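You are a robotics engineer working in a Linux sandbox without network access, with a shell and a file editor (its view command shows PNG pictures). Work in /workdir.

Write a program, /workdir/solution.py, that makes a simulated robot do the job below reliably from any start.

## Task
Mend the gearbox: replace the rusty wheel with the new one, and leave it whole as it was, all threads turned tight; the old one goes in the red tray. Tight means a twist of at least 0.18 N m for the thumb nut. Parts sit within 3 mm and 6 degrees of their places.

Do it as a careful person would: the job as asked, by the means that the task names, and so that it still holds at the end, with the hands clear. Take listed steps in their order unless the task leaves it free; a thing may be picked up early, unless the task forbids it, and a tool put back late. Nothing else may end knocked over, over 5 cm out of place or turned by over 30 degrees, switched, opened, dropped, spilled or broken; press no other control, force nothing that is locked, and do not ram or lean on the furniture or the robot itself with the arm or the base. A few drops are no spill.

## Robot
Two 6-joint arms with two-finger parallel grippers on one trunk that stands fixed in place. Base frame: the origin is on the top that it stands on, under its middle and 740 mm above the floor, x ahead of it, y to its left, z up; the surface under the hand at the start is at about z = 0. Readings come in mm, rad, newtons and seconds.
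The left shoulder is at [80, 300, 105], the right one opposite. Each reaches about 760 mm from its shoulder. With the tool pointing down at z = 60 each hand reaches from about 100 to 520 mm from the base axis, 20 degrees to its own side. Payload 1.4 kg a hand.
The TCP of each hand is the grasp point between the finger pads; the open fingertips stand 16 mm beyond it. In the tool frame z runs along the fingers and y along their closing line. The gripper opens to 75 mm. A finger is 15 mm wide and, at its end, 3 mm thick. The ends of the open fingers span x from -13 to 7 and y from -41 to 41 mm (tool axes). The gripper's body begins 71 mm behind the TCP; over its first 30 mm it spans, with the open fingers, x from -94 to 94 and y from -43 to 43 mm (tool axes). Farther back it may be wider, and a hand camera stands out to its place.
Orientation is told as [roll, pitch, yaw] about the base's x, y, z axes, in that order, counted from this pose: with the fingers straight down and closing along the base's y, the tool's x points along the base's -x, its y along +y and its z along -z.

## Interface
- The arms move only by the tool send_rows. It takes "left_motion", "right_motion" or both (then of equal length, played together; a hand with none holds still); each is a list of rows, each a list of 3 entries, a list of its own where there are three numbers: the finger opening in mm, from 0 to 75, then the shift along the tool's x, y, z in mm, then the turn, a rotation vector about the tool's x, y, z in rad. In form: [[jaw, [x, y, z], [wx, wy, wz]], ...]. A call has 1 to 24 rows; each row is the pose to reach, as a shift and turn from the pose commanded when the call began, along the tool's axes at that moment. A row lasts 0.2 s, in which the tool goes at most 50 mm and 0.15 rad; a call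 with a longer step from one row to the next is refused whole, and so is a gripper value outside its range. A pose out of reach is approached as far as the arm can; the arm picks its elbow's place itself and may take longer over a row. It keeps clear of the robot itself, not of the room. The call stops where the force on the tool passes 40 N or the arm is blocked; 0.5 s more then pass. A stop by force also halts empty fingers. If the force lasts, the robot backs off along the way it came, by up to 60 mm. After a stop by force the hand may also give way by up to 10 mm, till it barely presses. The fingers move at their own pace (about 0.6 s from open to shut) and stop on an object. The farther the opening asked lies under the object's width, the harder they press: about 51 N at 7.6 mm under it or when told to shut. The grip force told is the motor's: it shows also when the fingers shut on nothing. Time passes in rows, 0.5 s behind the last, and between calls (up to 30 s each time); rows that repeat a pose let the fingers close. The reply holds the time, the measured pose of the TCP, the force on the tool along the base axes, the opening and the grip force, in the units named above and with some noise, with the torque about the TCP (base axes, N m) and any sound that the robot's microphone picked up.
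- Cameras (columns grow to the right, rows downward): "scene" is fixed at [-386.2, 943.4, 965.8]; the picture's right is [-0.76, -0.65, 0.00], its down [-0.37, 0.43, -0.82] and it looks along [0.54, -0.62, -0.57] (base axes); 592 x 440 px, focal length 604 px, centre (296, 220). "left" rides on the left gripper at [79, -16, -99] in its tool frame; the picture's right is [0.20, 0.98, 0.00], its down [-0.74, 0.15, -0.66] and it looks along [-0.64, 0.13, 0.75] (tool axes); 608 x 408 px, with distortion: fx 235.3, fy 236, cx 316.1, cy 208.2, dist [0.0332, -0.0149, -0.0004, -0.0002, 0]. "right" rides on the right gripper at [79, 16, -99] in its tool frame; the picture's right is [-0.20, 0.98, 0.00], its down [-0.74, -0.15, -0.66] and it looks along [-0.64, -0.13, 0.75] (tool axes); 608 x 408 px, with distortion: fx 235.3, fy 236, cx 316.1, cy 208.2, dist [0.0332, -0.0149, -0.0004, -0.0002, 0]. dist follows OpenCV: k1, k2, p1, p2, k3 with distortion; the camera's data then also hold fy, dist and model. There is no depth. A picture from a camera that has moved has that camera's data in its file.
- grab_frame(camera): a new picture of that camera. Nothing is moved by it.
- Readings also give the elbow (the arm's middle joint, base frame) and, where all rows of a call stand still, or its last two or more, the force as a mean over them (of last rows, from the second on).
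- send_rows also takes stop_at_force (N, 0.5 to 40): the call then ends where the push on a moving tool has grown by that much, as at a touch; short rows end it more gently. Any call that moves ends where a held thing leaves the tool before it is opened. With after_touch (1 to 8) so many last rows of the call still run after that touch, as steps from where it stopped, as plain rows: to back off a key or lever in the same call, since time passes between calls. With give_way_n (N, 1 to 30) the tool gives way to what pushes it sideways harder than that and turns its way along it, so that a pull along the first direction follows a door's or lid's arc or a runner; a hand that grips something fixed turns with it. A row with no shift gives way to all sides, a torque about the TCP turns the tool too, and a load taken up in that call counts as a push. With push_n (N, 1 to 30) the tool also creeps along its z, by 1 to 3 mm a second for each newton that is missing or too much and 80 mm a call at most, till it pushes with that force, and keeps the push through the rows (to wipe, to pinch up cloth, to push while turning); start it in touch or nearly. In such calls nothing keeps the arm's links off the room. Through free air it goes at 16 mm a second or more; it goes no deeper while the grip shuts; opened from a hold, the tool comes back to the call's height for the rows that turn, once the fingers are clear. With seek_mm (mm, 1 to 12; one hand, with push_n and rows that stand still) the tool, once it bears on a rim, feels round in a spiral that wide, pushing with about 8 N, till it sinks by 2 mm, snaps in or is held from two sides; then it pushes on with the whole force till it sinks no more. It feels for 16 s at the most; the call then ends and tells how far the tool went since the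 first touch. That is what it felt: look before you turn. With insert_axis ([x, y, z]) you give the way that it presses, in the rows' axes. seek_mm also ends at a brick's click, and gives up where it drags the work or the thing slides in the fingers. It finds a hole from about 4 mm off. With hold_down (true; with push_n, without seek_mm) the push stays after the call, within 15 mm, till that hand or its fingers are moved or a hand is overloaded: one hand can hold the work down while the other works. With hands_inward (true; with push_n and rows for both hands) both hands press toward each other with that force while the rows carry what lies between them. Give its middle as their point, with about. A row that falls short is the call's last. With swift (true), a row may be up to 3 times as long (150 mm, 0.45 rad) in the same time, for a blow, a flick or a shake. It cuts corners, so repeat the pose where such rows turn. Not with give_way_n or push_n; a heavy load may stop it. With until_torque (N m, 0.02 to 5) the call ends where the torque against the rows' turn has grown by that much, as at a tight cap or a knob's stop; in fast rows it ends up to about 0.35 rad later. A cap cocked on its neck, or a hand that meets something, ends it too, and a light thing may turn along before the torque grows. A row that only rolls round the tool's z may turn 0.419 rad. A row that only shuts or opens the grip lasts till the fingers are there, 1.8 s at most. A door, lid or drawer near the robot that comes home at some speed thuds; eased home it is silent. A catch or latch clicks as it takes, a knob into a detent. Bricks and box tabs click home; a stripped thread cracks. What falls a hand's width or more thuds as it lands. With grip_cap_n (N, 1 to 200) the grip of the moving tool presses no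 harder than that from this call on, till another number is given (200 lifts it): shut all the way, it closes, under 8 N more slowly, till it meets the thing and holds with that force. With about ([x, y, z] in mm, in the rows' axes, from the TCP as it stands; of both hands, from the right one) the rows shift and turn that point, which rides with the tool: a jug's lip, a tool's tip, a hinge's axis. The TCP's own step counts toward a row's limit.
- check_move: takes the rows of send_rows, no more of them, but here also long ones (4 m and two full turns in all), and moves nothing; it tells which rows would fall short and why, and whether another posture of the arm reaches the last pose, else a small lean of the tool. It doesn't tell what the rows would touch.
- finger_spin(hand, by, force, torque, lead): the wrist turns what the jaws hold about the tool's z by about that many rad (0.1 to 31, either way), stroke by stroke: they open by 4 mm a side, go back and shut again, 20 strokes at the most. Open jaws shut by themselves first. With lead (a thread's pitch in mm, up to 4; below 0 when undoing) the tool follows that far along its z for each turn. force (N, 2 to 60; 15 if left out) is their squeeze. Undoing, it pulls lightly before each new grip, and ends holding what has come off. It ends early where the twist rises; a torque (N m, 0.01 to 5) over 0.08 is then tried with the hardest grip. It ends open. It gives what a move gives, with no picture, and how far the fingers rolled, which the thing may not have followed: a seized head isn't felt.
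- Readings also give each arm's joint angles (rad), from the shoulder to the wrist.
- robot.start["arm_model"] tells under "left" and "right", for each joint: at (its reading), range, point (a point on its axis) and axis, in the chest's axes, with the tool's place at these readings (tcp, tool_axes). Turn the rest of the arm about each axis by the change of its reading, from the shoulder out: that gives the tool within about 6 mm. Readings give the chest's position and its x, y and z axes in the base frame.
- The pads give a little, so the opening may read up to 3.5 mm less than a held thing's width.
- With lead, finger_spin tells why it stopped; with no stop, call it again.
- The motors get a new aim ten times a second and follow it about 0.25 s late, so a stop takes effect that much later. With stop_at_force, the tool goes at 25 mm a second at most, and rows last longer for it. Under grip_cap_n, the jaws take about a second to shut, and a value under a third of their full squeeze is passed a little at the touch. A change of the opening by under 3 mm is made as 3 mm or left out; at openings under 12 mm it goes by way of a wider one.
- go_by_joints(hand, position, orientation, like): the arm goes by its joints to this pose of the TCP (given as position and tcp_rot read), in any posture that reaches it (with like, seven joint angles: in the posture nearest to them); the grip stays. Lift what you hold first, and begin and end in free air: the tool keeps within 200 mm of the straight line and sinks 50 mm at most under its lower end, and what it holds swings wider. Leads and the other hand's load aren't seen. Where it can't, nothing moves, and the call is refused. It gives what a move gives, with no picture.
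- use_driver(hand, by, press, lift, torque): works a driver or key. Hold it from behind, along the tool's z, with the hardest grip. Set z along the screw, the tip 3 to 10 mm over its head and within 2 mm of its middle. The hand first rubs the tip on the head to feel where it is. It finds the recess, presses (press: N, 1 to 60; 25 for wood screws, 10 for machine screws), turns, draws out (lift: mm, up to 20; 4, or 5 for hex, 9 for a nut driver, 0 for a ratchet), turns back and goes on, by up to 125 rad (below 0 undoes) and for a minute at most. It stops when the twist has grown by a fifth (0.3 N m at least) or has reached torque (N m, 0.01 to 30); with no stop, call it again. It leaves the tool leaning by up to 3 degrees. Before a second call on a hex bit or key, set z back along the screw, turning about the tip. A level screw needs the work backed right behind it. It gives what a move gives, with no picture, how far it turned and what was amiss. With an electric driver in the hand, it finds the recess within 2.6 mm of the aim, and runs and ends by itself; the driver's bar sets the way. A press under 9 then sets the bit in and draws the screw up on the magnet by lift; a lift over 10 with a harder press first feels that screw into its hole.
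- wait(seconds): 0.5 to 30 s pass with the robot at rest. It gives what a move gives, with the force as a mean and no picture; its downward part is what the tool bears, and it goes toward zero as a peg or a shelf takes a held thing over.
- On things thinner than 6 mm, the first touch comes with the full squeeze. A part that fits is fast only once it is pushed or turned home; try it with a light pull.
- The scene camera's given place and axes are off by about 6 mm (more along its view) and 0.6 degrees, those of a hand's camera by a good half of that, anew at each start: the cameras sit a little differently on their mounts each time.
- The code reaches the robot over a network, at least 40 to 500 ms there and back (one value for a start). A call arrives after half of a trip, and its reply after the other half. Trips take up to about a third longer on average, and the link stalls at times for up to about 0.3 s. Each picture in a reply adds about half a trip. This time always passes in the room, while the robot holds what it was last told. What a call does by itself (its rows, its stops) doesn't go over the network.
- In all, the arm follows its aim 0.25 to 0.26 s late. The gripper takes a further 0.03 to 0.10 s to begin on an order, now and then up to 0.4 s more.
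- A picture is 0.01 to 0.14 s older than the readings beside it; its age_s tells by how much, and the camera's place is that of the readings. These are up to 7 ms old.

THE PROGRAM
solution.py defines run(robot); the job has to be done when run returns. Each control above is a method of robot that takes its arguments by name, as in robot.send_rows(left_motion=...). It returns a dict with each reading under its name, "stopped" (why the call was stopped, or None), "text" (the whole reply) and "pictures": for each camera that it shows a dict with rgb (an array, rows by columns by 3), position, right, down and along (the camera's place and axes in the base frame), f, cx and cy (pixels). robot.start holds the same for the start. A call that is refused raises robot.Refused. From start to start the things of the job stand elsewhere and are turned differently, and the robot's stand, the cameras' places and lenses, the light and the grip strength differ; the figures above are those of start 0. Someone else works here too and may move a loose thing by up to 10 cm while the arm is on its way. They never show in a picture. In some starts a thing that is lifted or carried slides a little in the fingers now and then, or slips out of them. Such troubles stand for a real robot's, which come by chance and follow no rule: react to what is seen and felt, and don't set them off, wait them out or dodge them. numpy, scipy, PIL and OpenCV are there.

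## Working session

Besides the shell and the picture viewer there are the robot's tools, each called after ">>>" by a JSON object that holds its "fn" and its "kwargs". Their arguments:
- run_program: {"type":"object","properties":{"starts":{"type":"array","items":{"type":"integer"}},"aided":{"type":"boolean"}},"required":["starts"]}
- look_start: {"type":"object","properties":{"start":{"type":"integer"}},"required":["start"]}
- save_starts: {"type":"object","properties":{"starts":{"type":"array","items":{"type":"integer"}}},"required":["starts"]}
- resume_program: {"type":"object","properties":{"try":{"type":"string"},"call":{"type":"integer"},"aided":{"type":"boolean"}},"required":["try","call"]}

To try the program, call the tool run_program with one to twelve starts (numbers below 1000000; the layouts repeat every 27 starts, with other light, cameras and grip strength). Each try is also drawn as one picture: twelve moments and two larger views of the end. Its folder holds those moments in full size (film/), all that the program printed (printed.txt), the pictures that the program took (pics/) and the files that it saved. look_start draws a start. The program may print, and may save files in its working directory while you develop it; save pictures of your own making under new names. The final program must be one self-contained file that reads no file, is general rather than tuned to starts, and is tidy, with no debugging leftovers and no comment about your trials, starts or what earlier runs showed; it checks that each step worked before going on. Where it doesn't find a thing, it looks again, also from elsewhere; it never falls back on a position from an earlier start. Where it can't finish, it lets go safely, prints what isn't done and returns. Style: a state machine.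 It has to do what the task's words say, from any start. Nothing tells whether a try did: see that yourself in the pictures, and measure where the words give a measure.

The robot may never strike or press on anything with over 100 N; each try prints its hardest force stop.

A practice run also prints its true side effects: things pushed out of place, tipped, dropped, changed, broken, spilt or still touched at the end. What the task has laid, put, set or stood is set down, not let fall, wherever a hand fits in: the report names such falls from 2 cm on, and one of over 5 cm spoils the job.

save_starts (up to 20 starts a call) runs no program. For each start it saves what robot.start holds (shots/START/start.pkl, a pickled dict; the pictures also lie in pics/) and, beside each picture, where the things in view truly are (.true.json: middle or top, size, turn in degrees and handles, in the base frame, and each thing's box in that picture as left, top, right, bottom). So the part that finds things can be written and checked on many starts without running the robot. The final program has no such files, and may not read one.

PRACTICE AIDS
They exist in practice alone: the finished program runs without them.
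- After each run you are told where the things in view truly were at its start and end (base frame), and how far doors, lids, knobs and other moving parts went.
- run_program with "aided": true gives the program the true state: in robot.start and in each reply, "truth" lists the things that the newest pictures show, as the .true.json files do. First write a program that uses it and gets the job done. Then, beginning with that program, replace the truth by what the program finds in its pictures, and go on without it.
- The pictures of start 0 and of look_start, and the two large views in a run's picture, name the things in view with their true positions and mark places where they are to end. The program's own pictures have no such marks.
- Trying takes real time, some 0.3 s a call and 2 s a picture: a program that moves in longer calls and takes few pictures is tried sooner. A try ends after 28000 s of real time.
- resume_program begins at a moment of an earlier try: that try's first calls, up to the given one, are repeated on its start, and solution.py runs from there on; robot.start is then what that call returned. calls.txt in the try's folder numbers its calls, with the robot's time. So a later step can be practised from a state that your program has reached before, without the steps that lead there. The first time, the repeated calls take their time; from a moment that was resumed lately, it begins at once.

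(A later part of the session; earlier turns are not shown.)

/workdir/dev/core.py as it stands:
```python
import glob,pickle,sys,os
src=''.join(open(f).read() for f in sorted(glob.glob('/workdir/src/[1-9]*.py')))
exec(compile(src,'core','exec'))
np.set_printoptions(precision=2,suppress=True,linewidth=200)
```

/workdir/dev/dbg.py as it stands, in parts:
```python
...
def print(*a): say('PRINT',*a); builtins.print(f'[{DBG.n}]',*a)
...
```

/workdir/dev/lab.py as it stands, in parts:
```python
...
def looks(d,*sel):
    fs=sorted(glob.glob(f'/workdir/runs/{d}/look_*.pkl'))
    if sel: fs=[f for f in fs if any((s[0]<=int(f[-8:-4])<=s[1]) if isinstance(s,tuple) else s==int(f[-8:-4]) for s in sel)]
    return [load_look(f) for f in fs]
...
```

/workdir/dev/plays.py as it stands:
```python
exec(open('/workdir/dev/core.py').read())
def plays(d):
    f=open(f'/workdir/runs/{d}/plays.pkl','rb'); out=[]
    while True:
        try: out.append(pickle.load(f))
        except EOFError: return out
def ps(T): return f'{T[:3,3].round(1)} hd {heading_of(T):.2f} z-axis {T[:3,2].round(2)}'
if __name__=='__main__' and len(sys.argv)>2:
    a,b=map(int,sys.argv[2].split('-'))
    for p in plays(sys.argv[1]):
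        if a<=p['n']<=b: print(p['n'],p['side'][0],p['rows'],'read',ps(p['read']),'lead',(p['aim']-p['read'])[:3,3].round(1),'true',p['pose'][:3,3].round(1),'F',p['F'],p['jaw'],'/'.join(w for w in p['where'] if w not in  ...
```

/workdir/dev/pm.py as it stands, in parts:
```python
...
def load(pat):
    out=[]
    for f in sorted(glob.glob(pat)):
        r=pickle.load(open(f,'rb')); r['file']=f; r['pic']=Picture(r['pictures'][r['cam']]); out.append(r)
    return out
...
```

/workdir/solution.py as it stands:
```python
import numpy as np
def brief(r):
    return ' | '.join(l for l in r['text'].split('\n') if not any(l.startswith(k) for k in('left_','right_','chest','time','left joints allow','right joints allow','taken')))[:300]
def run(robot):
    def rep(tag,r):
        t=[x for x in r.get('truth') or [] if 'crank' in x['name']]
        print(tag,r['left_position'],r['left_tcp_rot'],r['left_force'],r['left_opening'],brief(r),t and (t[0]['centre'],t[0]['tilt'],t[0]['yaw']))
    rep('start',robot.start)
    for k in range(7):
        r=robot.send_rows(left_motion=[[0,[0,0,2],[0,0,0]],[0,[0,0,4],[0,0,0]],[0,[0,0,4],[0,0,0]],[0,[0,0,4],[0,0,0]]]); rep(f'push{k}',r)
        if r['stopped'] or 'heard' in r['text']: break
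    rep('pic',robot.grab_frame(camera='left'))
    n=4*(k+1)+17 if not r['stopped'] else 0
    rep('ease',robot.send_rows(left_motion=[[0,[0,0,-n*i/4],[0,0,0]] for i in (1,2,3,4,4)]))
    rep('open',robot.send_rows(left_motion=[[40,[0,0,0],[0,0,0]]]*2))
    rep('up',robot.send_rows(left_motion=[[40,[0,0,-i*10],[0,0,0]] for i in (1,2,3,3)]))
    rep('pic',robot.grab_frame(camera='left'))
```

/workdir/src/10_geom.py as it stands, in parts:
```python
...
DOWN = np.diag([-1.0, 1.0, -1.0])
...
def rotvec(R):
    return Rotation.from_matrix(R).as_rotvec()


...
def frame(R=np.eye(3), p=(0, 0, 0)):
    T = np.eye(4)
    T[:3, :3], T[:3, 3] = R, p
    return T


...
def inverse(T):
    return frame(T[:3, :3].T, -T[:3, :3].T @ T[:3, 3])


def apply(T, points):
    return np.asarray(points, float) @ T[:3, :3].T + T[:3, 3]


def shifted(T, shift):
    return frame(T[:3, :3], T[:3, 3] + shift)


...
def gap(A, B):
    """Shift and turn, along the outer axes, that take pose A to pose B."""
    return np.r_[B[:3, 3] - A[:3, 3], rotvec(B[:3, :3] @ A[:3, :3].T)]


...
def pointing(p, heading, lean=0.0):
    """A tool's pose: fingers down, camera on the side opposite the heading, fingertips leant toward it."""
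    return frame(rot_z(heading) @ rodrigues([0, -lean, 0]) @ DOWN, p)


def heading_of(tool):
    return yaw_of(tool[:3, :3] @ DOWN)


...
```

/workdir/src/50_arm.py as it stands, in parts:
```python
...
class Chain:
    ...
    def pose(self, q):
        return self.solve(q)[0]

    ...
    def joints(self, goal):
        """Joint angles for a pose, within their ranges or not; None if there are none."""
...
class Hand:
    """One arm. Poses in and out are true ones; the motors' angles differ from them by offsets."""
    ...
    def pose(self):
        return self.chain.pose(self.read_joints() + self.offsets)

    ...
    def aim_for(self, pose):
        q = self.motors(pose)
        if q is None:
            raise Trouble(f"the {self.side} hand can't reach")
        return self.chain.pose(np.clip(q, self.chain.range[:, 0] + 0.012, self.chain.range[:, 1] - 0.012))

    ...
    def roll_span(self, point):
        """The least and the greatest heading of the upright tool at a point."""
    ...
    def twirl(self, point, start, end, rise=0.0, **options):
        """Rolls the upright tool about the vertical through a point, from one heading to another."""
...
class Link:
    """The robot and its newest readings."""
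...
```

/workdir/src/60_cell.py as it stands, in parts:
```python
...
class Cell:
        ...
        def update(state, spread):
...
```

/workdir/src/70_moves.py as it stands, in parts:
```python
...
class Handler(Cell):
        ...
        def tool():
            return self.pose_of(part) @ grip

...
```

```bash
cd /workdir && grep -n "PRINT" runs/020_start67/log.txt | cut -c1-150 | head; awk '/> nuts_on/{c++} c>=1' runs/020_start67/log.txt | grep -v find_box | sed -n 1,200p | grep -E "squeeze|fit_held|line_up|sink|close_in|wiggle|draw_up|insert|PRINT|choose" | cut -c1-215 | sed -n 1,75p
```

```text
437:[589 791s] PRINT Trouble with 'turn the thumb nuts on tight': the thumb nut doesn't go on.
469:[657 866s] PRINT Trouble with 'turn the thumb nuts on tight': the thumb nut has slipped out.
522:[710 977s] PRINT Trouble with 'turn the thumb nuts on tight': the left hand was stopped on its way.
630:[781 1146s] PRINT Trouble with 'turn the thumb nuts on tight': the right hand was stopped on its way.
635:[782 1147s] PRINT Trouble with 'turn the thumb nuts on tight': the right hand was stopped on its way.
642:[785 1159s] PRINT Not done: turn the thumb nuts on tight; put the crank back; look the work over.
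643:[785 1159s] PRINT END 1159.0
[377 520s]   < choose_grip thumb nut . (0.00, 0.19, -0.19, 0.38, 0.55) = (right, <0.0,0.0,19.5 y-150.0 t0.0>) 
[392 533s]   < close_in right thumb nut <0.0,0.0,19.5 y-150.0 t0.0> = True r p=[ 132.6 -107.    22.1] hd=1.03 tilt=0.00 lead=[-0.1  1.   0.4] F=[0.0, 0.8, 0.3] Mz=0.02 jaw=42.9
[393 534s]   < squeeze right thumb nut = None r p=[ 133.2 -107.1   21.9] hd=1.03 tilt=0.00 lead=[-0.8  1.3  0.7] F=[0.3, 2.4, 0.2] Mz=-0.03 jaw=28.6
[394 534s]   < fit_held thumb nut . = 0.55 grip at [-0.56 -0.18 -0.48] axis [-0.  0.] yaw 147.2
[395 536s]   < draw_up thumb nut 14.93 = True r p=[ 132.7 -107.9   33.4] hd=1.03 tilt=0.01 lead=[-0.3  1.9  3.3] F=[0.9, 0.8, -1.9] Mz=0.02 jaw=28.6 under=14.4
[395 536s]  > insert thumb nut <-74.0,-0.0,46.2 y-90.0 t0.0> 54.20
[397 539s]   < fit_held thumb nut . = 0.56 grip at [-0.57 -0.31 -0.42] axis [-0.  0.] yaw 147.0
[407 547s]   < fit_held thumb nut . = 0.54 grip at [-0.64 -0.35 -0.46] axis [-0.  0.] yaw 147.0
[414 552s]   < fit_held thumb nut . = 0.52 grip at [-0.63 -0.34 -0.47] axis [-0.  0.] yaw 147.0
[418 555s]   < fit_held thumb nut . = 0.52 grip at [-0.66 -0.36 -0.47] axis [-0.  0.] yaw 147.0
[421 557s]   < fit_held thumb nut . = 0.53 grip at [-0.62 -0.33 -0.47] axis [-0.  0.] yaw 147.0
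[421 557s]   < line_up thumb nut <-74.0,-0.0,46.2 y-90.0 t0.0> 60.50 = None r p=[283.7 -91.2  79.1] hd=0.29 tilt=0.00 lead=[-2.3  1.3  1.6] F=[1.6, 0.7, -0.2] Mz=0.01 jaw=28.6 under=60.0
[424 561s]   < sink thumb nut 54.20 6.00 = True r p=[282.3 -90.7  73.1] hd=0.29 tilt=0.00 lead=[-0.8  1.3 -5.9] F=[1.3, 1.2, 4.8] Mz=-0.01 jaw=28.6 under=54.1
[431 574s]   < squeeze right thumb nut = None r p=[285.5 -91.4  71.8] hd=2.85 tilt=0.00 lead=[-1.6  0.3  1. ] F=[0.7, 0.8, 1.1] Mz=0.0 jaw=28.4
[435 583s]   < squeeze right thumb nut = None r p=[284.5 -91.1  71.4] hd=2.85 tilt=0.01 lead=[-0.5 -0.1  0.6] F=[0.8, 2.5, 0.2] Mz=-0.03 jaw=28.4
[439 592s]   < squeeze right thumb nut = None r p=[283.6 -91.5  70. ] hd=2.85 tilt=0.00 lead=[0.3 0.6 1.1] F=[-0.2, 0.3, -0.2] Mz=-0.03 jaw=28.1
[443 600s]   < squeeze right thumb nut = None r p=[284.1 -91.3  68.8] hd=2.85 tilt=0.00 lead=[-0.2  0.2  1.5] F=[0.7, 0.7, 0.6] Mz=-0.02 jaw=28.1
[447 608s]   < squeeze right thumb nut = None r p=[284.5 -91.3  68.6] hd=2.85 tilt=0.00 lead=[-0.6  0.2  1. ] F=[1.3, 1.9, 0.5] Mz=-0.04 jaw=28.1
[451 616s]   < squeeze right thumb nut = None r p=[284.3 -91.2  66.9] hd=2.85 tilt=0.00 lead=[-0.5  0.2  1.8] F=[0.3, 1.1, -0.3] Mz=0.0 jaw=28.1
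[455 625s]   < squeeze right thumb nut = None r p=[284.2 -91.5  66.6] hd=2.85 tilt=0.01 lead=[-0.3  0.3  1.2] F=[-1.3, -0.1, 0.1] Mz=-0.02 jaw=28.4
[459 633s]   < squeeze right thumb nut = None r p=[284.6 -91.3  65.4] hd=2.85 tilt=0.00 lead=[-0.8  0.2  1.6] F=[-0.7, 0.4, -0.3] Mz=-0.01 jaw=28.1
[463 642s]   < squeeze right thumb nut = None r p=[284.5 -91.1  64.4] hd=2.85 tilt=0.01 lead=[-0.5  0.   1.6] F=[-1.4, -1.0, -0.9] Mz=0.01 jaw=28.1
[478 656s]   < choose_grip thumb nut . (0.00, 0.19, -0.19, 0.38, 0.55) = (right, <0.0,0.0,19.5 y-105.0 t0.0>) 
[490 670s]   < close_in right thumb nut <0.0,0.0,19.5 y-105.0 t0.0> = True r p=[ 342.9 -331.4   19. ] hd=-0.22 tilt=0.01 lead=[-6.  -2.7  0.8] F=[-3.8, 1.2, -0.4] Mz=-0.09 jaw=43.2
[491 671s]   < squeeze right thumb nut = None r p=[ 342.9 -331.6   19. ] hd=-0.22 tilt=0.01 lead=[-6.  -2.4  0.8] F=[0.1, 0.6, -0.1] Mz=-0.01 jaw=28.1
[492 671s]   < fit_held thumb nut . = 0.46 grip at [-0.1   0.01  0.54] axis [0. 0.] yaw 101.9
[493 673s]   < draw_up thumb nut 10.95 = True r p=[ 340.9 -332.    30.4] hd=-0.22 tilt=0.00 lead=[-4.  -1.8  3.7] F=[0.4, 0.2, -2.3] Mz=-0.01 jaw=28.1 under=10.3
[493 673s]  > insert thumb nut <74.0,0.0,46.2 y-150.0 t0.0> 54.20
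[495 676s]   < fit_held thumb nut . = 0.51 grip at [-0.26 -0.1   0.81] axis [-0.01  0.  ] yaw 97.6 SLID
[505 683s]   < fit_held thumb nut . = 0.57 grip at [-0.38  0.01  0.33] axis [-0.06 -0.  ] yaw 94.3 SLID
[514 690s]   < fit_held thumb nut . = 0.51 grip at [-0.68  0.07  0.12] axis [-0.11 -0.01] yaw 90.6 SLID
[523 697s]   < fit_held thumb nut . = 0.55 grip at [-0.82  0.07  0.27] axis [-0.11 -0.01] yaw 90.5
[532 703s]   < fit_held thumb nut . = 0.58 grip at [-0.82  0.08  0.28] axis [-0.11 -0.01] yaw 90.5
[533 703s]   < fit_held thumb nut . = 0.56 grip at [-0.83  0.1   0.28] axis [-0.11 -0.01] yaw 90.5
[533 703s]   < line_up thumb nut <74.0,0.0,46.2 y-150.0 t0.0> 60.50 = None r p=[ 240.  -234.    80.1] hd=0.23 tilt=0.11 lead=[14.   6.   2.5] F=[-1.7, 0.8, 2.0] Mz=0.01 jaw=28.1 under=60.4
[537 713s]   < wiggle 2.40 0.06 = True r p=[ 238.5 -234.    76.9] hd=0.23 tilt=0.12 lead=[15.7  6.1 -7.2] F=[-3.3, 0.1, 9.1] Mz=0.01 jaw=28.1
[539 719s]   < wiggle 3.20 0.06 = True r p=[ 238.2 -233.6   77. ] hd=0.23 tilt=0.12 lead=[15.9  5.7 -7.6] F=[-2.9, -1.1, 10.0] Mz=0.0 jaw=28.1
[541 725s]   < wiggle 4.00 0.06 = True r p=[ 238.2 -233.4   77. ] hd=0.23 tilt=0.12 lead=[15.9  5.4 -7.5] F=[-2.0, -1.0, 10.7] Mz=-0.01 jaw=28.1
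[542 726s]   < sink thumb nut 54.20 6.00 = False r p=[ 238.2 -233.4   77. ] hd=0.23 tilt=0.12 lead=[15.9  5.4 -7.5] F=[-2.9, -0.8, 11.1] Mz=0.01 jaw=28.1 under=57.3
[545 730s]   < draw_up thumb nut 63 = True r p=[ 255.5 -229.3   84.7] hd=0.23 tilt=0.18 lead=[-1.3  0.8  1.9] F=[-2.8, -0.1, -0.4] Mz=0.0 jaw=28.1 under=65.2
[553 735s]   < fit_held thumb nut . = 0.56 grip at [-0.8  -0.06  0.28] axis [-0.11 -0.01] yaw 90.6
[554 735s]   < fit_held thumb nut . = 0.60 grip at [-0.84 -0.02  0.27] axis [-0.11 -0.01] yaw 90.7
[555 735s]   < fit_held thumb nut . = 0.57 grip at [-0.82 -0.02  0.27] axis [-0.11 -0.01] yaw 90.7
[556 735s]   < fit_held thumb nut . = 0.54 grip at [-0.82  0.02  0.26] axis [-0.11 -0.01] yaw 90.6
[557 735s]   < fit_held thumb nut . = 0.56 grip at [-0.82 -0.05  0.28] axis [-0.11 -0.01] yaw 90.6
[557 735s]   < line_up thumb nut <74.0,0.0,46.2 y-150.0 t0.0> 60.50 = None r p=[ 244.1 -235.1   81. ] hd=0.22 tilt=0.13 lead=[-14.9   0.1  -5.9] F=[1.2, 0.0, 4.6] Mz=-0.04 jaw=28.1 under=61.3
[559 743s]   < wiggle 2.40 0.06 = True r p=[ 242.9 -234.9   80.8] hd=0.22 tilt=0.12 lead=[-13.7   0.1  -7.3] F=[1.6, 0.4, 5.7] Mz=0.02 jaw=28.1
[561 749s]   < wiggle 3.20 0.06 = True r p=[ 242.  -235.3   80.6] hd=0.22 tilt=0.12 lead=[-12.8   0.5  -7.3] F=[0.3, 1.4, 5.7] Mz=0.01 jaw=28.1
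[563 756s]   < wiggle 4.00 0.06 = True r p=[ 239.4 -234.1   77.1] hd=0.20 tilt=0.10 lead=[-10.   -0.7  -3.7] F=[1.4, 0.9, 3.1] Mz=-0.15 jaw=28.1
[564 757s]   < sink thumb nut 54.20 6.00 = False r p=[ 239.1 -233.9   76.8] hd=0.20 tilt=0.11 lead=[-9.8 -0.9 -7.3] F=[2.5, 2.1, 8.8] Mz=-0.11 jaw=28.1 under=57.1
[567 760s]   < draw_up thumb nut 63 = True r p=[ 232.1 -236.5   86.5] hd=0.21 tilt=0.07 lead=[-2.9  1.9  3.2] F=[-0.3, -0.8, -1.5] Mz=-0.02 jaw=28.1 under=66.8
[576 767s]   < fit_held thumb nut . = 0.56 grip at [-0.86 -0.04 -0.03] axis [-0.15 -0.02] yaw 86.0 SLID
[577 767s]   < fit_held thumb nut . = 0.57 grip at [-1.05 -0.01  0.15] axis [-0.15 -0.02] yaw 85.9
[578 767s]   < fit_held thumb nut . = 0.56 grip at [-1.05 -0.02  0.16] axis [-0.15 -0.02] yaw 85.9
[579 767s]   < fit_held thumb nut . = 0.57 grip at [-1.05 -0.06  0.13] axis [-0.15 -0.02] yaw 85.9
[580 767s]   < fit_held thumb nut . = 0.56 grip at [-1.06 -0.02  0.15] axis [-0.15 -0.02] yaw 85.9
[580 767s]   < line_up thumb nut <74.0,0.0,46.2 y-150.0 t0.0> 60.50 = None r p=[ 242.2 -233.5   80.8] hd=0.23 tilt=0.12 lead=[-13.8   2.4  -5.7] F=[1.3, -0.2, 4.7] Mz=-0.05 jaw=28.1 under=61.3
[582 775s]   < wiggle 2.40 0.06 = True r p=[ 239.5 -233.4   77.3] hd=0.23 tilt=0.10 lead=[-11.1   2.3  -3.8] F=[-0.1, -1.1, 2.9] Mz=0.01 jaw=28.1
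[584 781s]   < wiggle 3.20 0.06 = True r p=[ 239.2 -233.1   76.8] hd=0.23 tilt=0.11 lead=[-11.    2.1  -7.2] F=[-1.4, -1.0, 5.4] Mz=0.02 jaw=28.1
[586 788s]   < wiggle 4.00 0.06 = True r p=[ 239.2 -233.2   76.7] hd=0.22 tilt=0.11 lead=[-10.9   2.2  -7.4] F=[-0.3, 0.0, 5.1] Mz=-0.06 jaw=28.1
[587 789s]   < sink thumb nut 54.20 6.00 = False r p=[ 239.2 -233.1   76.6] hd=0.23 tilt=0.11 lead=[-10.9   2.   -7.4] F=[-1.3, -1.5, 5.3] Mz=-0.03 jaw=28.1 under=57.1
[589 791s]   < draw_up thumb nut 63 = True r p=[ 235.1 -234.6   84. ] hd=0.23 tilt=0.08 lead=[-6.8  3.7  1.3] F=[-0.2, -0.6, -0.5] Mz=-0.03 jaw=28.1 under=64.5
[589 791s] PRINT Trouble with 'turn the thumb nuts on tight': the thumb nut doesn't go on.
[589 791s]  > insert thumb nut <74.0,0.0,46.2 y180.0 t0.0> 54.20
[591 794s]   < fit_held thumb nut . = 0.56 grip at [-1.16 -0.11  0.02] axis [-0.15 -0.02] yaw 85.9
[596 798s]   < fit_held thumb nut . = 0.59 grip at [-1.16 -0.1   0.04] axis [-0.15 -0.02] yaw 86.0
[604 803s]   < fit_held thumb nut . = 0.56 grip at [-1.2  -0.1   0.03] axis [-0.15 -0.02] yaw 85.9
[609 807s]   < fit_held thumb nut . = 0.56 grip at [-1.23 -0.09  0.03] axis [-0.15 -0.02] yaw 86.0
[618 813s]   < fit_held thumb nut . = 0.58 grip at [-1.2  -0.09  0.03] axis [-0.15 -0.02] yaw 86.0
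[621 815s]   < fit_held thumb nut . = 0.55 grip at [-1.21 -0.09  0.02] axis [-0.15 -0.02] yaw 85.9
[621 815s]   < line_up thumb nut <74.0,0.0,46.2 y180.0 t0.0> 60.50 = None r p=[ 241.1 -233.9   79.8] hd=-0.22 tilt=0.15 lead=[-3.   1.8 -0.7] F=[1.6, -2.0, 3.8] Mz=-0.02 jaw=28.1 under=60.4
[623 822s]   < wiggle 2.40 0.06 = True r p=[ 241.4 -234.3   79.6] hd=-0.22 tilt=0.16 lead=[-3.3  2.2 -5.6] F=[-0.6, 0.8, 3.5] Mz=-0.06 jaw=28.1
[625 828s]   < wiggle 3.20 0.06 = True r p=[ 241.5 -233.2   79.3] hd=-0.21 tilt=0.16 lead=[-3.5  1.  -7.3] F=[0.3, -2.2, 6.3] Mz=0.08 jaw=28.1
[627 834s]   < wiggle 4.00 0.06 = True r p=[ 241.8 -232.9   79.3] hd=-0.22 tilt=0.16 lead=[-3.7  0.9 -7.5] F=[-0.5, -0.2, 7.0] Mz=0.0 jaw=28.1
[628 836s]   < sink thumb nut 54.20 6.00 = False r p=[ 241.8 -232.9   79.3] hd=-0.22 tilt=0.16 lead=[-3.7  0.8 -7.5] F=[-1.5, -1.0, 6.9] Mz=-0.02 jaw=28.1 under=60.0
```

```bash
cd /workdir && python3 - <<'E'
exec(open('dev/plays.py').read().split("if __name__")[0])
for d in ('020_start67','020_start63'):
  print(d)
  P=plays(d)
  for i,p in enumerate(P):
    w='/'.join(w for w in p['where'] if w not in 'w play glide')
    if p['n']>395 and p['n']<600 and (w.endswith('travel') or not p['known'] or 'tighten' in w): print(p['n'],p['side'][0],'STOP' if not p['known'] else '',gap(p['read'],p['aim'])[:3].round(1),(gap(p['read'],p['aim'])[3:]*1000).round(),p['M'][2],w)
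E
```

```text
020_start67
396 r  [0.1 0.8 1. ] [ -8.  10. -12.] 0.06 insert/travel
464 r STOP [0. 0. 0.] [0. 0. 0.] -0.21 nuts_on/screw_down/twirl
465 r  [-0.1  0.5  1.1] [ -6.   1. -48.] 0.14 screw_down/tighten/twirl
466 r  [0.7 0.5 1.1] [ -3.  -3. -43.] 0.16 screw_down/tighten/twirl
467 r  [0.6 0.4 1.2] [ -3.  -1. -44.] 0.23 screw_down/tighten/twirl
468 r  [0.7 0.4 1.2] [ -2.  -1. -47.] 0.23 screw_down/tighten/twirl
469 r  [0.5 0.4 1.3] [ -1.   2. -49.] 0.27 screw_down/tighten/twirl
470 r  [0.5 0.5 1.5] [  2.   2. -52.] 0.25 screw_down/tighten/twirl
471 r  [0.3 0.8 1.4] [  1.   3. -57.] 0.23 screw_down/tighten/twirl
472 r  [0.1 0.6 1.5] [  1.   6. -65.] 0.26 screw_down/tighten/twirl
473 r  [0.3 0.6 1.7] [  2.   6. -65.] 0.23 screw_down/tighten/twirl
474 r  [0.3 0.7 1.8] [  0.   5. -67.] 0.24 screw_down/tighten/twirl
475 r  [0.4 0.7 1.7] [  2.   5. -76.] 0.55 screw_down/tighten/twirl
480 r  [-6.3 -1.  -1.7] [  2.   5. -28.] 0.01 close_in/travel
494 r  [-6.7  2.6 -0.2] [ -3.   3. -21.] 0.03 insert/travel
590 r  [-3.4  1.2  0.9] [ -2.  -2. -40.] 0.02 insert/travel
020_start63
399 l STOP [0. 0. 0.] [0. 0. 0.] -0.53 nuts_on/screw_down/twirl
400 l  [-0.4 -0.1 -0.9] [ -3.   8. -63.] 0.15 screw_down/tighten/twirl
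401 l  [-0.3  0.1 -1. ] [ -6.   6. -97.] 0.35 screw_down/tighten/twirl
402 l  [ 0.2  0.5 -0.7] [  -4.    5. -117.] 0.47 screw_down/tighten/twirl
406 l  [19.5 -4.3  4.2] [ -4. -11. -47.] 0.0 travel/retire/travel
407 r  [-0.6  1.8 -1.5] [-5.  4.  1.] 0.0 close_in/travel
422 r  [-0.4  2.3  2.7] [-6.  0.  5.] 0.0 insert/travel
490 r STOP [0. 0. 0.] [0. 0. 0.] -0.34 nuts_on/screw_down/twirl
491 r  [ 0.5 -0.5  1.2] [ -7.  -5. -52.] 0.15 screw_down/tighten/twirl
492 r  [ 0.2 -0.3  1.1] [ -3.  -3. -92.] 0.49 screw_down/tighten/twirl
497 r  [-9.2 -4.9 -2.1] [  2.   7. -47.] 0.0 travel/retire/travel
498 l  [ 4.9 -9.9  3.6] [ -5.  -3. -46.] -0.07 close_in/travel
514 l  [-2.4 -1.6  1. ] [ -2. -17. -51.] -0.01 insert/travel
543 l  [ 0.2 -0.1  4.7] [ -5.  -2. -50.] 0.03 check_seat/view/travel
546 l  [19.1 -5.3  5.7] [ -4.  -6. -43.] 0.0 travel/retire/travel
547 r  [ 2.2  2.9 -1.2] [  4.  10. -37.] 0.01 close_in/travel
562 r  [1.7 0.  1.6] [  5.  -3. -37.] 0.01 insert/travel
586 r  [-8.2 -4.6  0.6] [  4.   7. -35.] -0.05 glimpse/view/travel
588 r  [-9.2 -5.5 -0.1] [  7.   5. -33.] -0.06 glimpse/view/travel
590 r  [-7.2 -5.3  0.2] [ -2.   2. -41.] 0.02 glimpse/view/travel
592 r  [-9.5 -6.1 -1.5] [  6.   7. -33.] -0.05 glimpse/view/travel
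594 r  [-7.6 -4.8 -1. ] [ -0.  -1. -37.] 0.05 glimpse/view/travel
596 r  [-8.8 -6.8 -0.5] [  1.   7. -44.] 0.03 glimpse/view/travel
598 r  [-9.8 -5.3 -0.9] [ -3.  11. -42.] 0.04 glimpse/view/travel
```

```bash
cd /workdir && cat src/10_geom.py > solution.py && cat >> solution.py <<'E'
np.set_printoptions(precision=1,suppress=True,linewidth=200)
def brief(r):
    return ' | '.join(l for l in r['text'].split('\n') if not any(l.startswith(k) for k in('left_','right_','chest','left joints allow','right joints allow','taken')))[:300]
def run(robot):
    def rd(r): return frame(Rotation.from_euler("xyz", r['left_tcp_rot']).as_matrix() @ DOWN, r['left_position'])
    def rep(tag,r,aim):
        g=gap(rd(r),aim); print(tag,g[:3],g[3:]*1000,r['left_opening'],r['left_force'],brief(r))
    print([k for k in robot.start])
    r=robot.start; aim=rd(r); rep('start',r,aim)
    for k in range(3):
        aim=shifted(rd(r),[0,0,[0,10,3][k]])
        try: r=robot.go_by_joints(hand='left',position=aim[:3,3].tolist(),orientation=Rotation.from_matrix(aim[:3,:3]@DOWN).as_euler('xyz').tolist(),like=r['left_joint angles'])
        except robot.Refused as e: print(e); continue
        rep('gbj',r,aim)
        for d in ([0,0,40],[0,250,0],[0,-250,0],[0,0,-40]):
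            g=shifted(aim,d); rows=[]
            for t in list(np.linspace(0,1,10)[1:])+[1]:
                s=inverse(aim)@shifted(aim,np.array(d)*t); rows.append([43,s[:3,3].tolist(),[0,0,0]])
            r=robot.send_rows(left_motion=rows); aim=g; rep(str(d),r,aim)
E
python3 dev/plays.py 020_start63 402-406
```

```text
402 l 2 read [154.4  46.7  69.8] hd 0.04 z-axis [-0.01  0.02 -1.  ] lead [ 0.2  0.5 -0.7] true [154.3  39.8  66.6] F [-2.5, -0.1, -0.4] 27.8 screw_down/tighten/twirl
403 l 2 read [153.4  47.5  69.2] hd -0.01 z-axis [-0.03  0.02 -1.  ] lead [ 1.2 -0.3 -0.1] true [153.4  40.5  65.8] F [-0.2, -0.8, -0.1] 43.0 nuts_on/screw_down/grip
404 l 4 read [154.   48.5  96. ] hd -0.01 z-axis [-0.03  0.02 -1.  ] lead [ 0.4 -1.1  3.1] true [154.2  41.4  92.6] F [-0.3, -0.1, -1.1] 43.0 nuts_on/screw_down/shift
406 l 20 read [228.1 389.1 147.7] hd 0.44 z-axis [ 0.06  0.03 -1.  ] lead [19.5 -4.3  4.2] true [235.4 389.8 145.7] F [-0.4, -0.7, -0.9] 43.0 travel/retire/travel
```

>>> {"fn": "resume_program", "kwargs": {"try": "020_start63", "call": 404}}

```text
start 63: the program ran to its end; ended at 654 s after 15 calls; force stops 0; side effects: none; picture: runs/022_start63/film.png
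truly, at the start (base frame, mm): gearbox housing middle [191.0, -30.0, 29.0], turned -86.0 degrees; new wheel middle [157.0, 158.0, 17.0], turned 66.0 degrees; gear cover middle [145.0, -33.0, 53.0], turned -86.0 degrees; thumb nut middle [149.0, 41.0, 55.0], turned -86.0 degrees; thumb nut middle [158.0, -106.0, 55.0], turned -86.0 degrees; crank middle [204.0, -51.0, 76.0], turned -71.0 degrees; rusty wheel middle [152.0, -11.0, 45.0], turned -86.0 degrees; scrap top [358.0, -297.0, 4.0], turned -106.0 degrees; red tray middle [358.0, -297.0, 16.0], turned -106.0 degrees; opener leaflet middle [534.0, 337.0, 133.0], turned -99.0 degrees; green parts tray middle [298.0, 232.0, 6.0], turned -63.0 degrees; yellow t-shirt middle [518.0, -33.0, 38.0], its own corners (two of the hem, then the upper outer ends) [[603.0, -44.0, 2.0], [513.0, -60.0, 2.0], [500.0, 67.0, 1.0], [575.0, -108.0, 2.0]], the middle of its top edge [429.0, 27.0, 1.0], 17% lying open
truly, at the end (base frame, mm): gearbox housing middle [191.0, -30.0, 29.0], turned -86.0 degrees; brass gear middle [155.0, -54.0, 46.0], turned -72.0 degrees; new wheel middle [152.0, -11.0, 45.0], turned 94.0 degrees; gear cover middle [146.0, -33.0, 53.0], turned -86.0 degrees; thumb nut middle [149.0, 41.0, 55.0], turned -130.0 degrees; thumb nut middle [312.0, -98.0, 9.0], turned 0.0 degrees; rusty wheel middle [356.0, -292.0, 21.0], turned -119.0 degrees; scrap top [358.0, -297.0, 4.0], turned -106.0 degrees; red tray middle [358.0, -297.0, 16.0], turned -106.0 degrees; green parts tray middle [298.0, 232.0, 6.0], turned -63.0 degrees; yellow t-shirt middle [518.0, -33.0, 38.0], its own corners (two of the hem, then the upper outer ends) [[603.0, -44.0, 2.0], [513.0, -60.0, 2.0], [500.0, 67.0, 1.0], [575.0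, -108.0, 2.0]], the middle of its top edge [429.0, 27.0, 1.0], 17% lying open
['stopped', 'text', 'time', 'left_position', 'left_tcp_rot', 'left_force', 'left_moment', 'left_opening', 'left_gripper_force', 'left_joint angles', 'left_elbow', 'right_position', 'right_tcp_rot', 'right_force', 'right_moment', 'right_opening', 'right_gripper_force', 'right_joint angles', 'right_elbow', "left joints allow a turn about the tool's z of", 'chest position', 'chest axes', 'pictures', 'arm_model']
start [0. 0. 0.] [0. 0. 0.] 43.0 [0.5, 0.1, -1.9] time: 620.6
gbj [-0.2  0.2  0.1] [ 2.   1.  -0.1] 43.0 [0.5, -0.9, 0.4] time: 621.5
[0, 0, 40] [-0.1 -1.1  3.5] [-7.  -2.9 -1.8] 43.0 [0.5, -1.1, -0.8] time: 624.1
[0, 250, 0] [-4.1  0.9 -2.1] [ 2.1  7.  -0. ] 43.0 [1.1, -1.2, 0.5] time: 626.8
[0, -250, 0] [-0.5 -1.5  0.5] [-7.   0.1 -1.8] 43.0 [-0.7, 3.1, -1.1] time: 629.5
[0, 0, -40] [-0.6 -0.7 -2.5] [ 2.1  4.  -1.1] 43.0 [0.1, 0.1, 1.2] time: 632.1
gbj [-0.4 -0.5  1.5] [-4.  -2.  -1.9] 43.0 [-1.6, 1.6, -1.5] time: 633.0
[0, 0, 40] [-0.2  0.   2.2] [-3.   0.   1.1] 43.0 [1.2, -3.4, 1.3] time: 635.6
[0, 250, 0] [-3.6 39.5  2.2] [ 3.1 10.  -1.1] 43.0 [-0.6, -2.7, 3.1] time: 637.8 | left hand out of reach, approached as far as the arm can: row 8 (row 8: joint 4 at its end (1 is at the shoulder); short by 9.0 mm and 0.0 rad)
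[0, -250, 0] [-4.  35.6  1.7] [ 2.1  8.  -1. ] 43.0 [-0.5, 2.2, -1.0] time: 640.5
[0, 0, -40] [-2.5 36.7 -0.1] [ 2.1  8.  -1. ] 43.0 [-0.8, -0.1, 1.2] time: 643.1
gbj [ 0.7 -0.5  1.6] [-4.  -0.9  2.1] 43.0 [-0.8, 1.3, -2.4] time: 644.0
[0, 0, 40] [-0.5 -0.5  0.5] [ 1.  2. -0.] 43.0 [-1.0, 1.0, -1.4] time: 646.6
[0, 250, 0] [-2.5 19.5  0.5] [ 3.1  5.  -0. ] 43.0 [0.7, -2.8, 0.2] time: 649.1 | left hand out of reach, approached as far as the arm can: row 9 (row 9: joint 4 at its end (1 is at the shoulder); short by 18.0 mm and 0.0 rad)
[0, -250, 0] [-2.5 16.6  1.4] [ 3.1  7.  -1. ] 43.0 [0.0, 2.5, -2.4] time: 651.7
[0, 0, -40] [-2.4 17.5 -0.2] [ 1.1  5.  -1. ] 43.0 [0.5, -0.2, 0.4] time: 654.3
```

```bash
cd /workdir && grep -n -B8 -A3 "refused" runs/020_start75/log.txt | cut -c1-330; grep -n -B14 -A3 "nowhere\|Recursion" runs/020_start68/log.txt | cut -c1-200 | head -60
```

```text
115-[110 194s]   > locate thumb nut
116-[110 194s]   < choose_grip thumb nut None (0.00) = (right, <0.0,0.0,19.5 y120.0 t0.0>) 
117-[111 199s]   < travel right <224.3,-39.4,110.7 y24.6 t0.0> 43 = None r p=[222.7 -40.4 111.1] hd=0.44 tilt=0.00 lead=[ 1.6  1.1 -0.4] F=[-0.5, -1.4, -0.1] Mz=0.05 jaw=42.6
118-[112 199s]   < find_box . = (<229.8,35.9,-0.3 y-95.0 t0.2>, 0.63) 
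119-[114 200s]   < find_box . = (<230.9,34.9,0.2 y-95.4 t0.1>, 0.61) 
120-[119 204s]   < find_box . = (<230.4,34.5,0.2 y-95.5 t0.0>, 0.60) 
121-[123 207s]   < find_box . = (<231.2,34.1,0.1 y-95.5 t0.1>, 0.60) 
122-[123 207s]   < close_in right thumb nut <0.0,0.0,19.5 y120.0 t0.0> = True r p=[224.  -38.3  65.4] hd=0.43 tilt=0.00 lead=[-0.8 -0.7  0.3] F=[0.3, -0.1, -0.5] Mz=0.04 jaw=42.6
123:[124 208s] PRINT Trouble with 'take off the thumb nuts': send_rows was refused: row 5 steps farther than a row can; nothing moved.
124-[124 208s] > nuts_off
125-[124 208s]  > unscrew thumb nut
126-[124 208s]   > locate thumb nut
87-[93 221s]   < spot new wheel . = False <306.0,103.4,-3.7 y-2.7 t0.0> merit 0.31
88-[94 226s]   < travel left <255.0,385.0,150.0 y22.9 t5.7> = None l p=[252.7 384.9 150.1] hd=0.40 tilt=0.10 lead=[ 2.2  0.1 -0.1] F=[-1.2, -1.1, -1.8] Mz=0.01 jaw=75.0
89-[96 233s]   < travel right <171.0,-145.9,150.0 y76.7 t0.0> 75.00 = None r p=[ 172.6 -146.7  149.8] hd=1.33 tilt=0.01 lead=[-1.7  0.7  0. ] F=[-0.3, -0.2, -0.3] Mz=-0.03 jaw=75.0
90-[97 233s]   < spot new wheel . = False <306.0,103.4,-3.7 y-2.7 t0.0> merit 0.46
91-[98 236s]   < travel right <249.8,-194.7,150.0 y56.1 t8.6> 75.00 = None r p=[ 248.  -196.1  149.8] hd=0.98 tilt=0.14 lead=[1.8 1.5 0.4] F=[-0.9, 0.4, -2.1] Mz=-0.03 jaw=75.0
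92-[99 236s]   < spot new wheel . = False <306.0,103.4,-3.7 y-2.7 t0.0> merit 0.43
93-[100 240s]   < travel right <362.7,-187.1,150.0 y46.1 t8.6> 75.00 = None r p=[ 360.5 -185.9  150.4] hd=0.81 tilt=0.15 lead=[ 2.2 -1.4 -0.4] F=[-2.2, 0.0, -1.7] Mz=0.03 jaw=75.0
94-[101 240s]   < spot new wheel . = False <306.0,103.4,-3.7 y-2.7 t0.0> merit 0.42
95-[102 244s]   < travel right <224.9,-283.3,150.0 y23.0 t8.6> 75.00 = None r p=[ 226.6 -281.3  150.1] hd=0.41 tilt=0.15 lead=[-1.8 -2.1 -0.1] F=[0.7, 0.8, 1.1] Mz=-0.01 jaw=75.0
96-[103 244s]   < spot new wheel . = False <306.0,103.4,-3.7 y-2.7 t0.0> merit 0.35
97-[104 247s]   < travel right <231.9,-315.5,150.0 y23.0 t8.6> 75.00 = None r p=[ 231.9 -315.   150.4] hd=0.40 tilt=0.15 lead=[-0.  -0.6 -0.4] F=[1.4, 1.2, 0.7] Mz=-0.03 jaw=75.0
98-[105 247s]   < spot new wheel . = False <306.0,103.4,-3.7 y-2.7 t0.0> merit 0.31
99-[106 250s]   < travel right <351.9,-315.5,150.0 y23.0 t8.6> 75.00 = None r p=[ 351.1 -315.6  149.8] hd=0.40 tilt=0.15 lead=[0.9 0.1 0.2] F=[-1.9, -0.6, -1.5] Mz=0.02 jaw=75.0
100-[107 250s]   < spot new wheel . = False <306.0,103.4,-3.7 y-2.7 t0.0> merit 0.37
101:[107 250s] PRINT Trouble with 'find the gearbox, the new wheel and the red tray': the new wheel is nowhere to be seen.
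102-[107 250s] > survey
103-[108 256s]  < travel right <262.9,-26.7,150.0 y52.4 t8.6> 75.00 = None r p=[262.9 -27.6 148.7] hd=0.91 tilt=0.15 lead=[-0.2  0.9  1.1] F=[-0.6, -2.6, -0.1] Mz=0.01 jaw=75.0
104-[109 256s]  < find_box . = (<280.7,15.6,-0.6 y-90.1 t0.2>, 0.56) 
--
3159-    return np.r_[B[:3, 3] - A[:3, 3], rotvec(B[:3, :3] @ A[:3, :3].T)]
3160-                                      ~~~~~~^^^^^^^^^^^^^^^^^^^^^^^^^
3161-  File "solution.py", line 26, in rotvec
3162-    return Rotation.from_matrix(R).as_rotvec()
3163-           ~~~~~~~~~~~~~~~~~~~~^^^
3164-  File "scipy/spatial/transform/_rotation.pyx", line 1151, in scipy.spatial.transform._rotation.Rotation.from_matrix
3166-    if not (np.all(np.isfinite(atol)) and np.all(np.isfinite(rtol))):
3167-            ~~~~~~^^^^^^^^^^^^^^^^^^^
3169-    return _wrapreduction_any_all(a, np.logical_and, 'all', axis, out,
3170-                                  keepdims=keepdims, where=where)
3172-    return reduction(axis=axis, out=out, **passkwargs)
3173:RecursionError: maximum recursion depth exceeded
3174-
3175-[201 469s] PRINT END 469.4
```

```bash
cd /workdir && python3 - <<'E'
exec(open('dev/plays.py').read().split("if __name__")[0])
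P=plays('020_start75')
S=pickle.load(open(sorted(glob.glob('runs/020_start75/state_*.pkl'))[2],'rb'))
class R: start=S['start']; 
L=Link(R); h=Hand(L,'right')
k=[i for i,p in enumerate(P) if p['n']==124]
for p in P[k[0]-1:k[-1]+2]: print(p['n'],p['rows'],p['where'],p['a0'][:3,3],heading_of(p['a0']),p['q'])
p=P[k[0]]
D=pickle.load(open('runs/020_start75/look_0123.pkl','rb'))
S2=pickle.load(open('runs/020_start75/state_0124.pkl','rb')); h.__dict__.update(S2['hands'][0])
h.aim=p['aim']; pt=apply(S2['job']['box']@S2['parts'][2][0]['mounted'],(0,0,19.5)); print(pt)
def fake(aims,**k):
    a=[h.aim]+aims
    for x,y in zip(a,a[1:]): s=inverse(x)@y; print(s[:3,3],rotvec(s[:3,:3])*100)
h.play=fake
lo,hi=h.roll_span(pt); print(lo,hi)
h.twirl(pt,0.43,lo)
E
grep -n "spot new" runs/020_start68/log.txt | head -12 | cut -c1-150; python3 - <<'E'
exec(open('/workdir/dev/lab.py').read())
p=looks('020_start68',(20,40))[0]
print([(t['name'],t.get('centre')) for t in p.D['truth']])
E
```

```text
122 1 ['reach_for', 'w', 'close_in', 'settle', 'glide'] [225.81  -9.26  73.55] 0.49862070775588085 [0.98 0.28 1.71 1.02 1.55 0.48]
124 2 ['w', 'unscrew', 'w', 'regrip', 'grip'] [225.87 -10.09  73.76] 0.4967517646589325 [0.98 0.27 1.71 1.02 1.55 0.48]
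124 5 ['unscrew', 'w', 'regrip', 'w', 'twirl'] [225.87 -10.09  73.76] 0.4967517646589325 [0.98 0.27 1.71 1.02 1.55 0.48]
125 6 ['w', 'close_in', 'w', 'travel', 'glide'] [225.87 -10.09  73.76] 0.4967517646589325 [0.98 0.25 1.57 1.19 1.55 0.48]
[223.83 -39.12  65.7 ]
-1.0902245314461345 3.009775468553867
[-0.4  -0.52  0.17] [-0.07 -0.03 -0.48]
[-0.08 -0.7  -1.19] [ 0.37 -0.37 37.97]
[-0.07 -0.24 -1.52] [ 0.15 -0.33 37.98]
[ 0.27  0.13 -1.72] [ 0.01 -0.13 38.  ]
[ 0.84  0.18 -1.71] [ 0.05  0.15 38.02]
9:[7 15s]  < spot new wheel . = False None merit 0.07
11:[9 19s]  < spot new wheel . = False None merit 0.07
13:[11 23s]  < spot new wheel . = False None merit 0.07
20:[18 36s]  < spot new wheel . = False None merit 0.28
22:[20 40s]  < spot new wheel . = False None merit 0.32
24:[22 44s]  < spot new wheel . = True <228.1,340.1,-2.0 y-2.3 t0.8> merit 0.92
32:[29 59s]   < spot new wheel . = False <228.1,340.1,-2.0 y-2.3 t0.8> merit 0.38
34:[31 62s]   < spot new wheel . = False <228.1,340.1,-2.0 y-2.3 t0.8> merit 0.33
36:[33 65s]   < spot new wheel . = False <228.1,340.1,-2.0 y-2.3 t0.8> merit 0.45
39:[37 76s]   < spot new wheel . = True <230.1,340.6,-2.2 y-2.7 t0.7> merit 0.99
41:[40 85s]   < spot new wheel . = True <198.6,357.7,-1.3 y3.2 t0.1> merit 0.67
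44:[44 98s]   < spot new wheel . = False <198.6,357.7,-1.3 y3.2 t0.1> merit 0.27
[('gearbox housing', [329.0, 12.0, 29.0]), ('brass gear', [291.0, -9.0, 46.0]), ('new wheel', [214.0, 344.0, 17.0]), ('gear cover', [283.0, 13.0, 53.0]), ('thumb nut', [292.0, 86.0, 55.0]), ('thumb nut', [291.0, -62.0, 55.0]), ('crank', [341.0, -10.0, 76.0]), ('rusty wheel', [292.0, 34.0, 45.0]), ('scrap', None), ('green parts tray', [356.0, 241.0, 6.0]), ('red tray', [428.0, -235.0, 16.0]), ('opener leaflet', [582.0, 307.0, 133.0]), ('yellow t-shirt', [568.0, -33.0, 38.0])]
```

```bash
cd /workdir && python3 - <<'E'
exec(open('dev/plays.py').read().split("if __name__")[0])
np.set_printoptions(precision=3)
for d in ('020_start75','020_start58'):
    S=pickle.load(open(sorted(glob.glob(f'runs/{d}/state_*.pkl'))[3],'rb'))
    class R: start=S['start']; 
    L=Link(R); h=Hand(L,'right'); h.__dict__.update(S['hands'][0])
    print(h.offsets, h.chain.axes[-1], h.chain.points[-1], h.chain.tool[:3,2], h.chain.tool[:3,3])
    pt=np.array([223.83,-39.12,65.7])
    for hd in np.arange(-1,3.1,.8):
        T=pointing(pt,hd); print(h.chain.joints(T), h.aim_for(T)[:3,3], h.chain.pose(h.chain.joints(T))[:3,3])
print(S['start']['arm_model']['right'])
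E
```

```text
[-0.039  0.032  0.002  0.104  0.019  0.031] [ 0.015  0.005 -1.   ] [ 439.6 -297.5  264.7] [ 0.015  0.005 -1.   ] [ 397.5 -296.9  133.1]
[0.873 0.104 1.953 1.084 1.571 1.873] [225.99  -11.184  79.247] [223.83 -39.12  65.7 ]
[0.883 0.231 1.804 1.107 1.571 1.083] [226.859 -11.367  75.668] [223.83 -39.12  65.7 ]
[0.96  0.315 1.696 1.131 1.571 0.359] [226.232  -9.941  73.232] [223.83 -39.12  65.7 ]
[ 1.058  0.316  1.695  1.131  1.571 -0.342] [224.37   -7.895  72.772] [223.83 -39.12  65.7 ]
[ 1.135  0.233  1.801  1.107  1.571 -1.065] [222.044  -6.311  74.485] [223.83 -39.12  65.7 ]
[ 1.147  0.107  1.95   1.084  1.571 -1.853] [220.666  -5.978  77.948] [223.83 -39.12  65.7 ]
[-0.011  0.015 -0.007  0.009  0.03  -0.043] [-0.024  0.003 -1.   ] [ 443.8 -297.5  252.1] [-0.024  0.003 -1.   ] [ 396.7 -297.   122.2]
[0.873 0.104 1.953 1.084 1.571 1.873] [218.987 -32.717  69.727] [223.83 -39.12  65.7 ]
[0.883 0.23  1.805 1.107 1.571 1.083] [217.78  -31.884  69.613] [223.83 -39.12  65.7 ]
[0.96  0.314 1.697 1.131 1.571 0.36 ] [216.107 -32.386  68.91 ] [223.83 -39.12  65.7 ]
[ 1.058  0.315  1.695  1.131  1.571 -0.342] [214.992 -33.966  67.984] [223.83 -39.12  65.7 ]
[ 1.135  0.233  1.801  1.107  1.571 -1.065] [215.069 -35.734  67.245] [223.83 -39.12  65.7 ]
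[ 1.147  0.107  1.95   1.085  1.571 -1.853] [216.261 -36.586  67.147] [223.83 -39.12  65.7 ]
{'at': [0.00593, 0.45047, 0.0, 1.28631, 1.42908, 1.56765, 0.0082], 'range': [[-2.58309, 3.01942], [-1.53589, 2.05949], [0.0, 0.0], [0.03491, 3.05433], [-1.53589, 1.53589], [0.03491, 3.10669], [-2.05949, 2.05949]], 'point': [[60.0, -300.0, -40.9], [80.0, -299.9, 0.0], [80.0, -299.9, 0.0], [194.9, -299.2, 237.7], [446.5, -297.7, 256.4], [484.2, -297.5, 181.5], [443.8, -297.6, 147.1]], 'axis': [[0.0, 0.0, 1.0], [-0.006, 1.0, 0.0], [0.0, 0.0, 0.0], [-0.006, 1.0, 0.0], [-0.006, 1.0, 0.0], [-0.9997, -0.006, 0.0242], [-0.0242, 0.003, -0.9997]], 'slides': [False, False, False, False, False, False, False], 'tcp': [396.7, -297.1, 17.2], 'tool_axes': [[-0.9997, 0.0022, 0.0242], [0.0023, 1.0, 0.0029], [-0.0242, 0.003, -0.9997]]}
```

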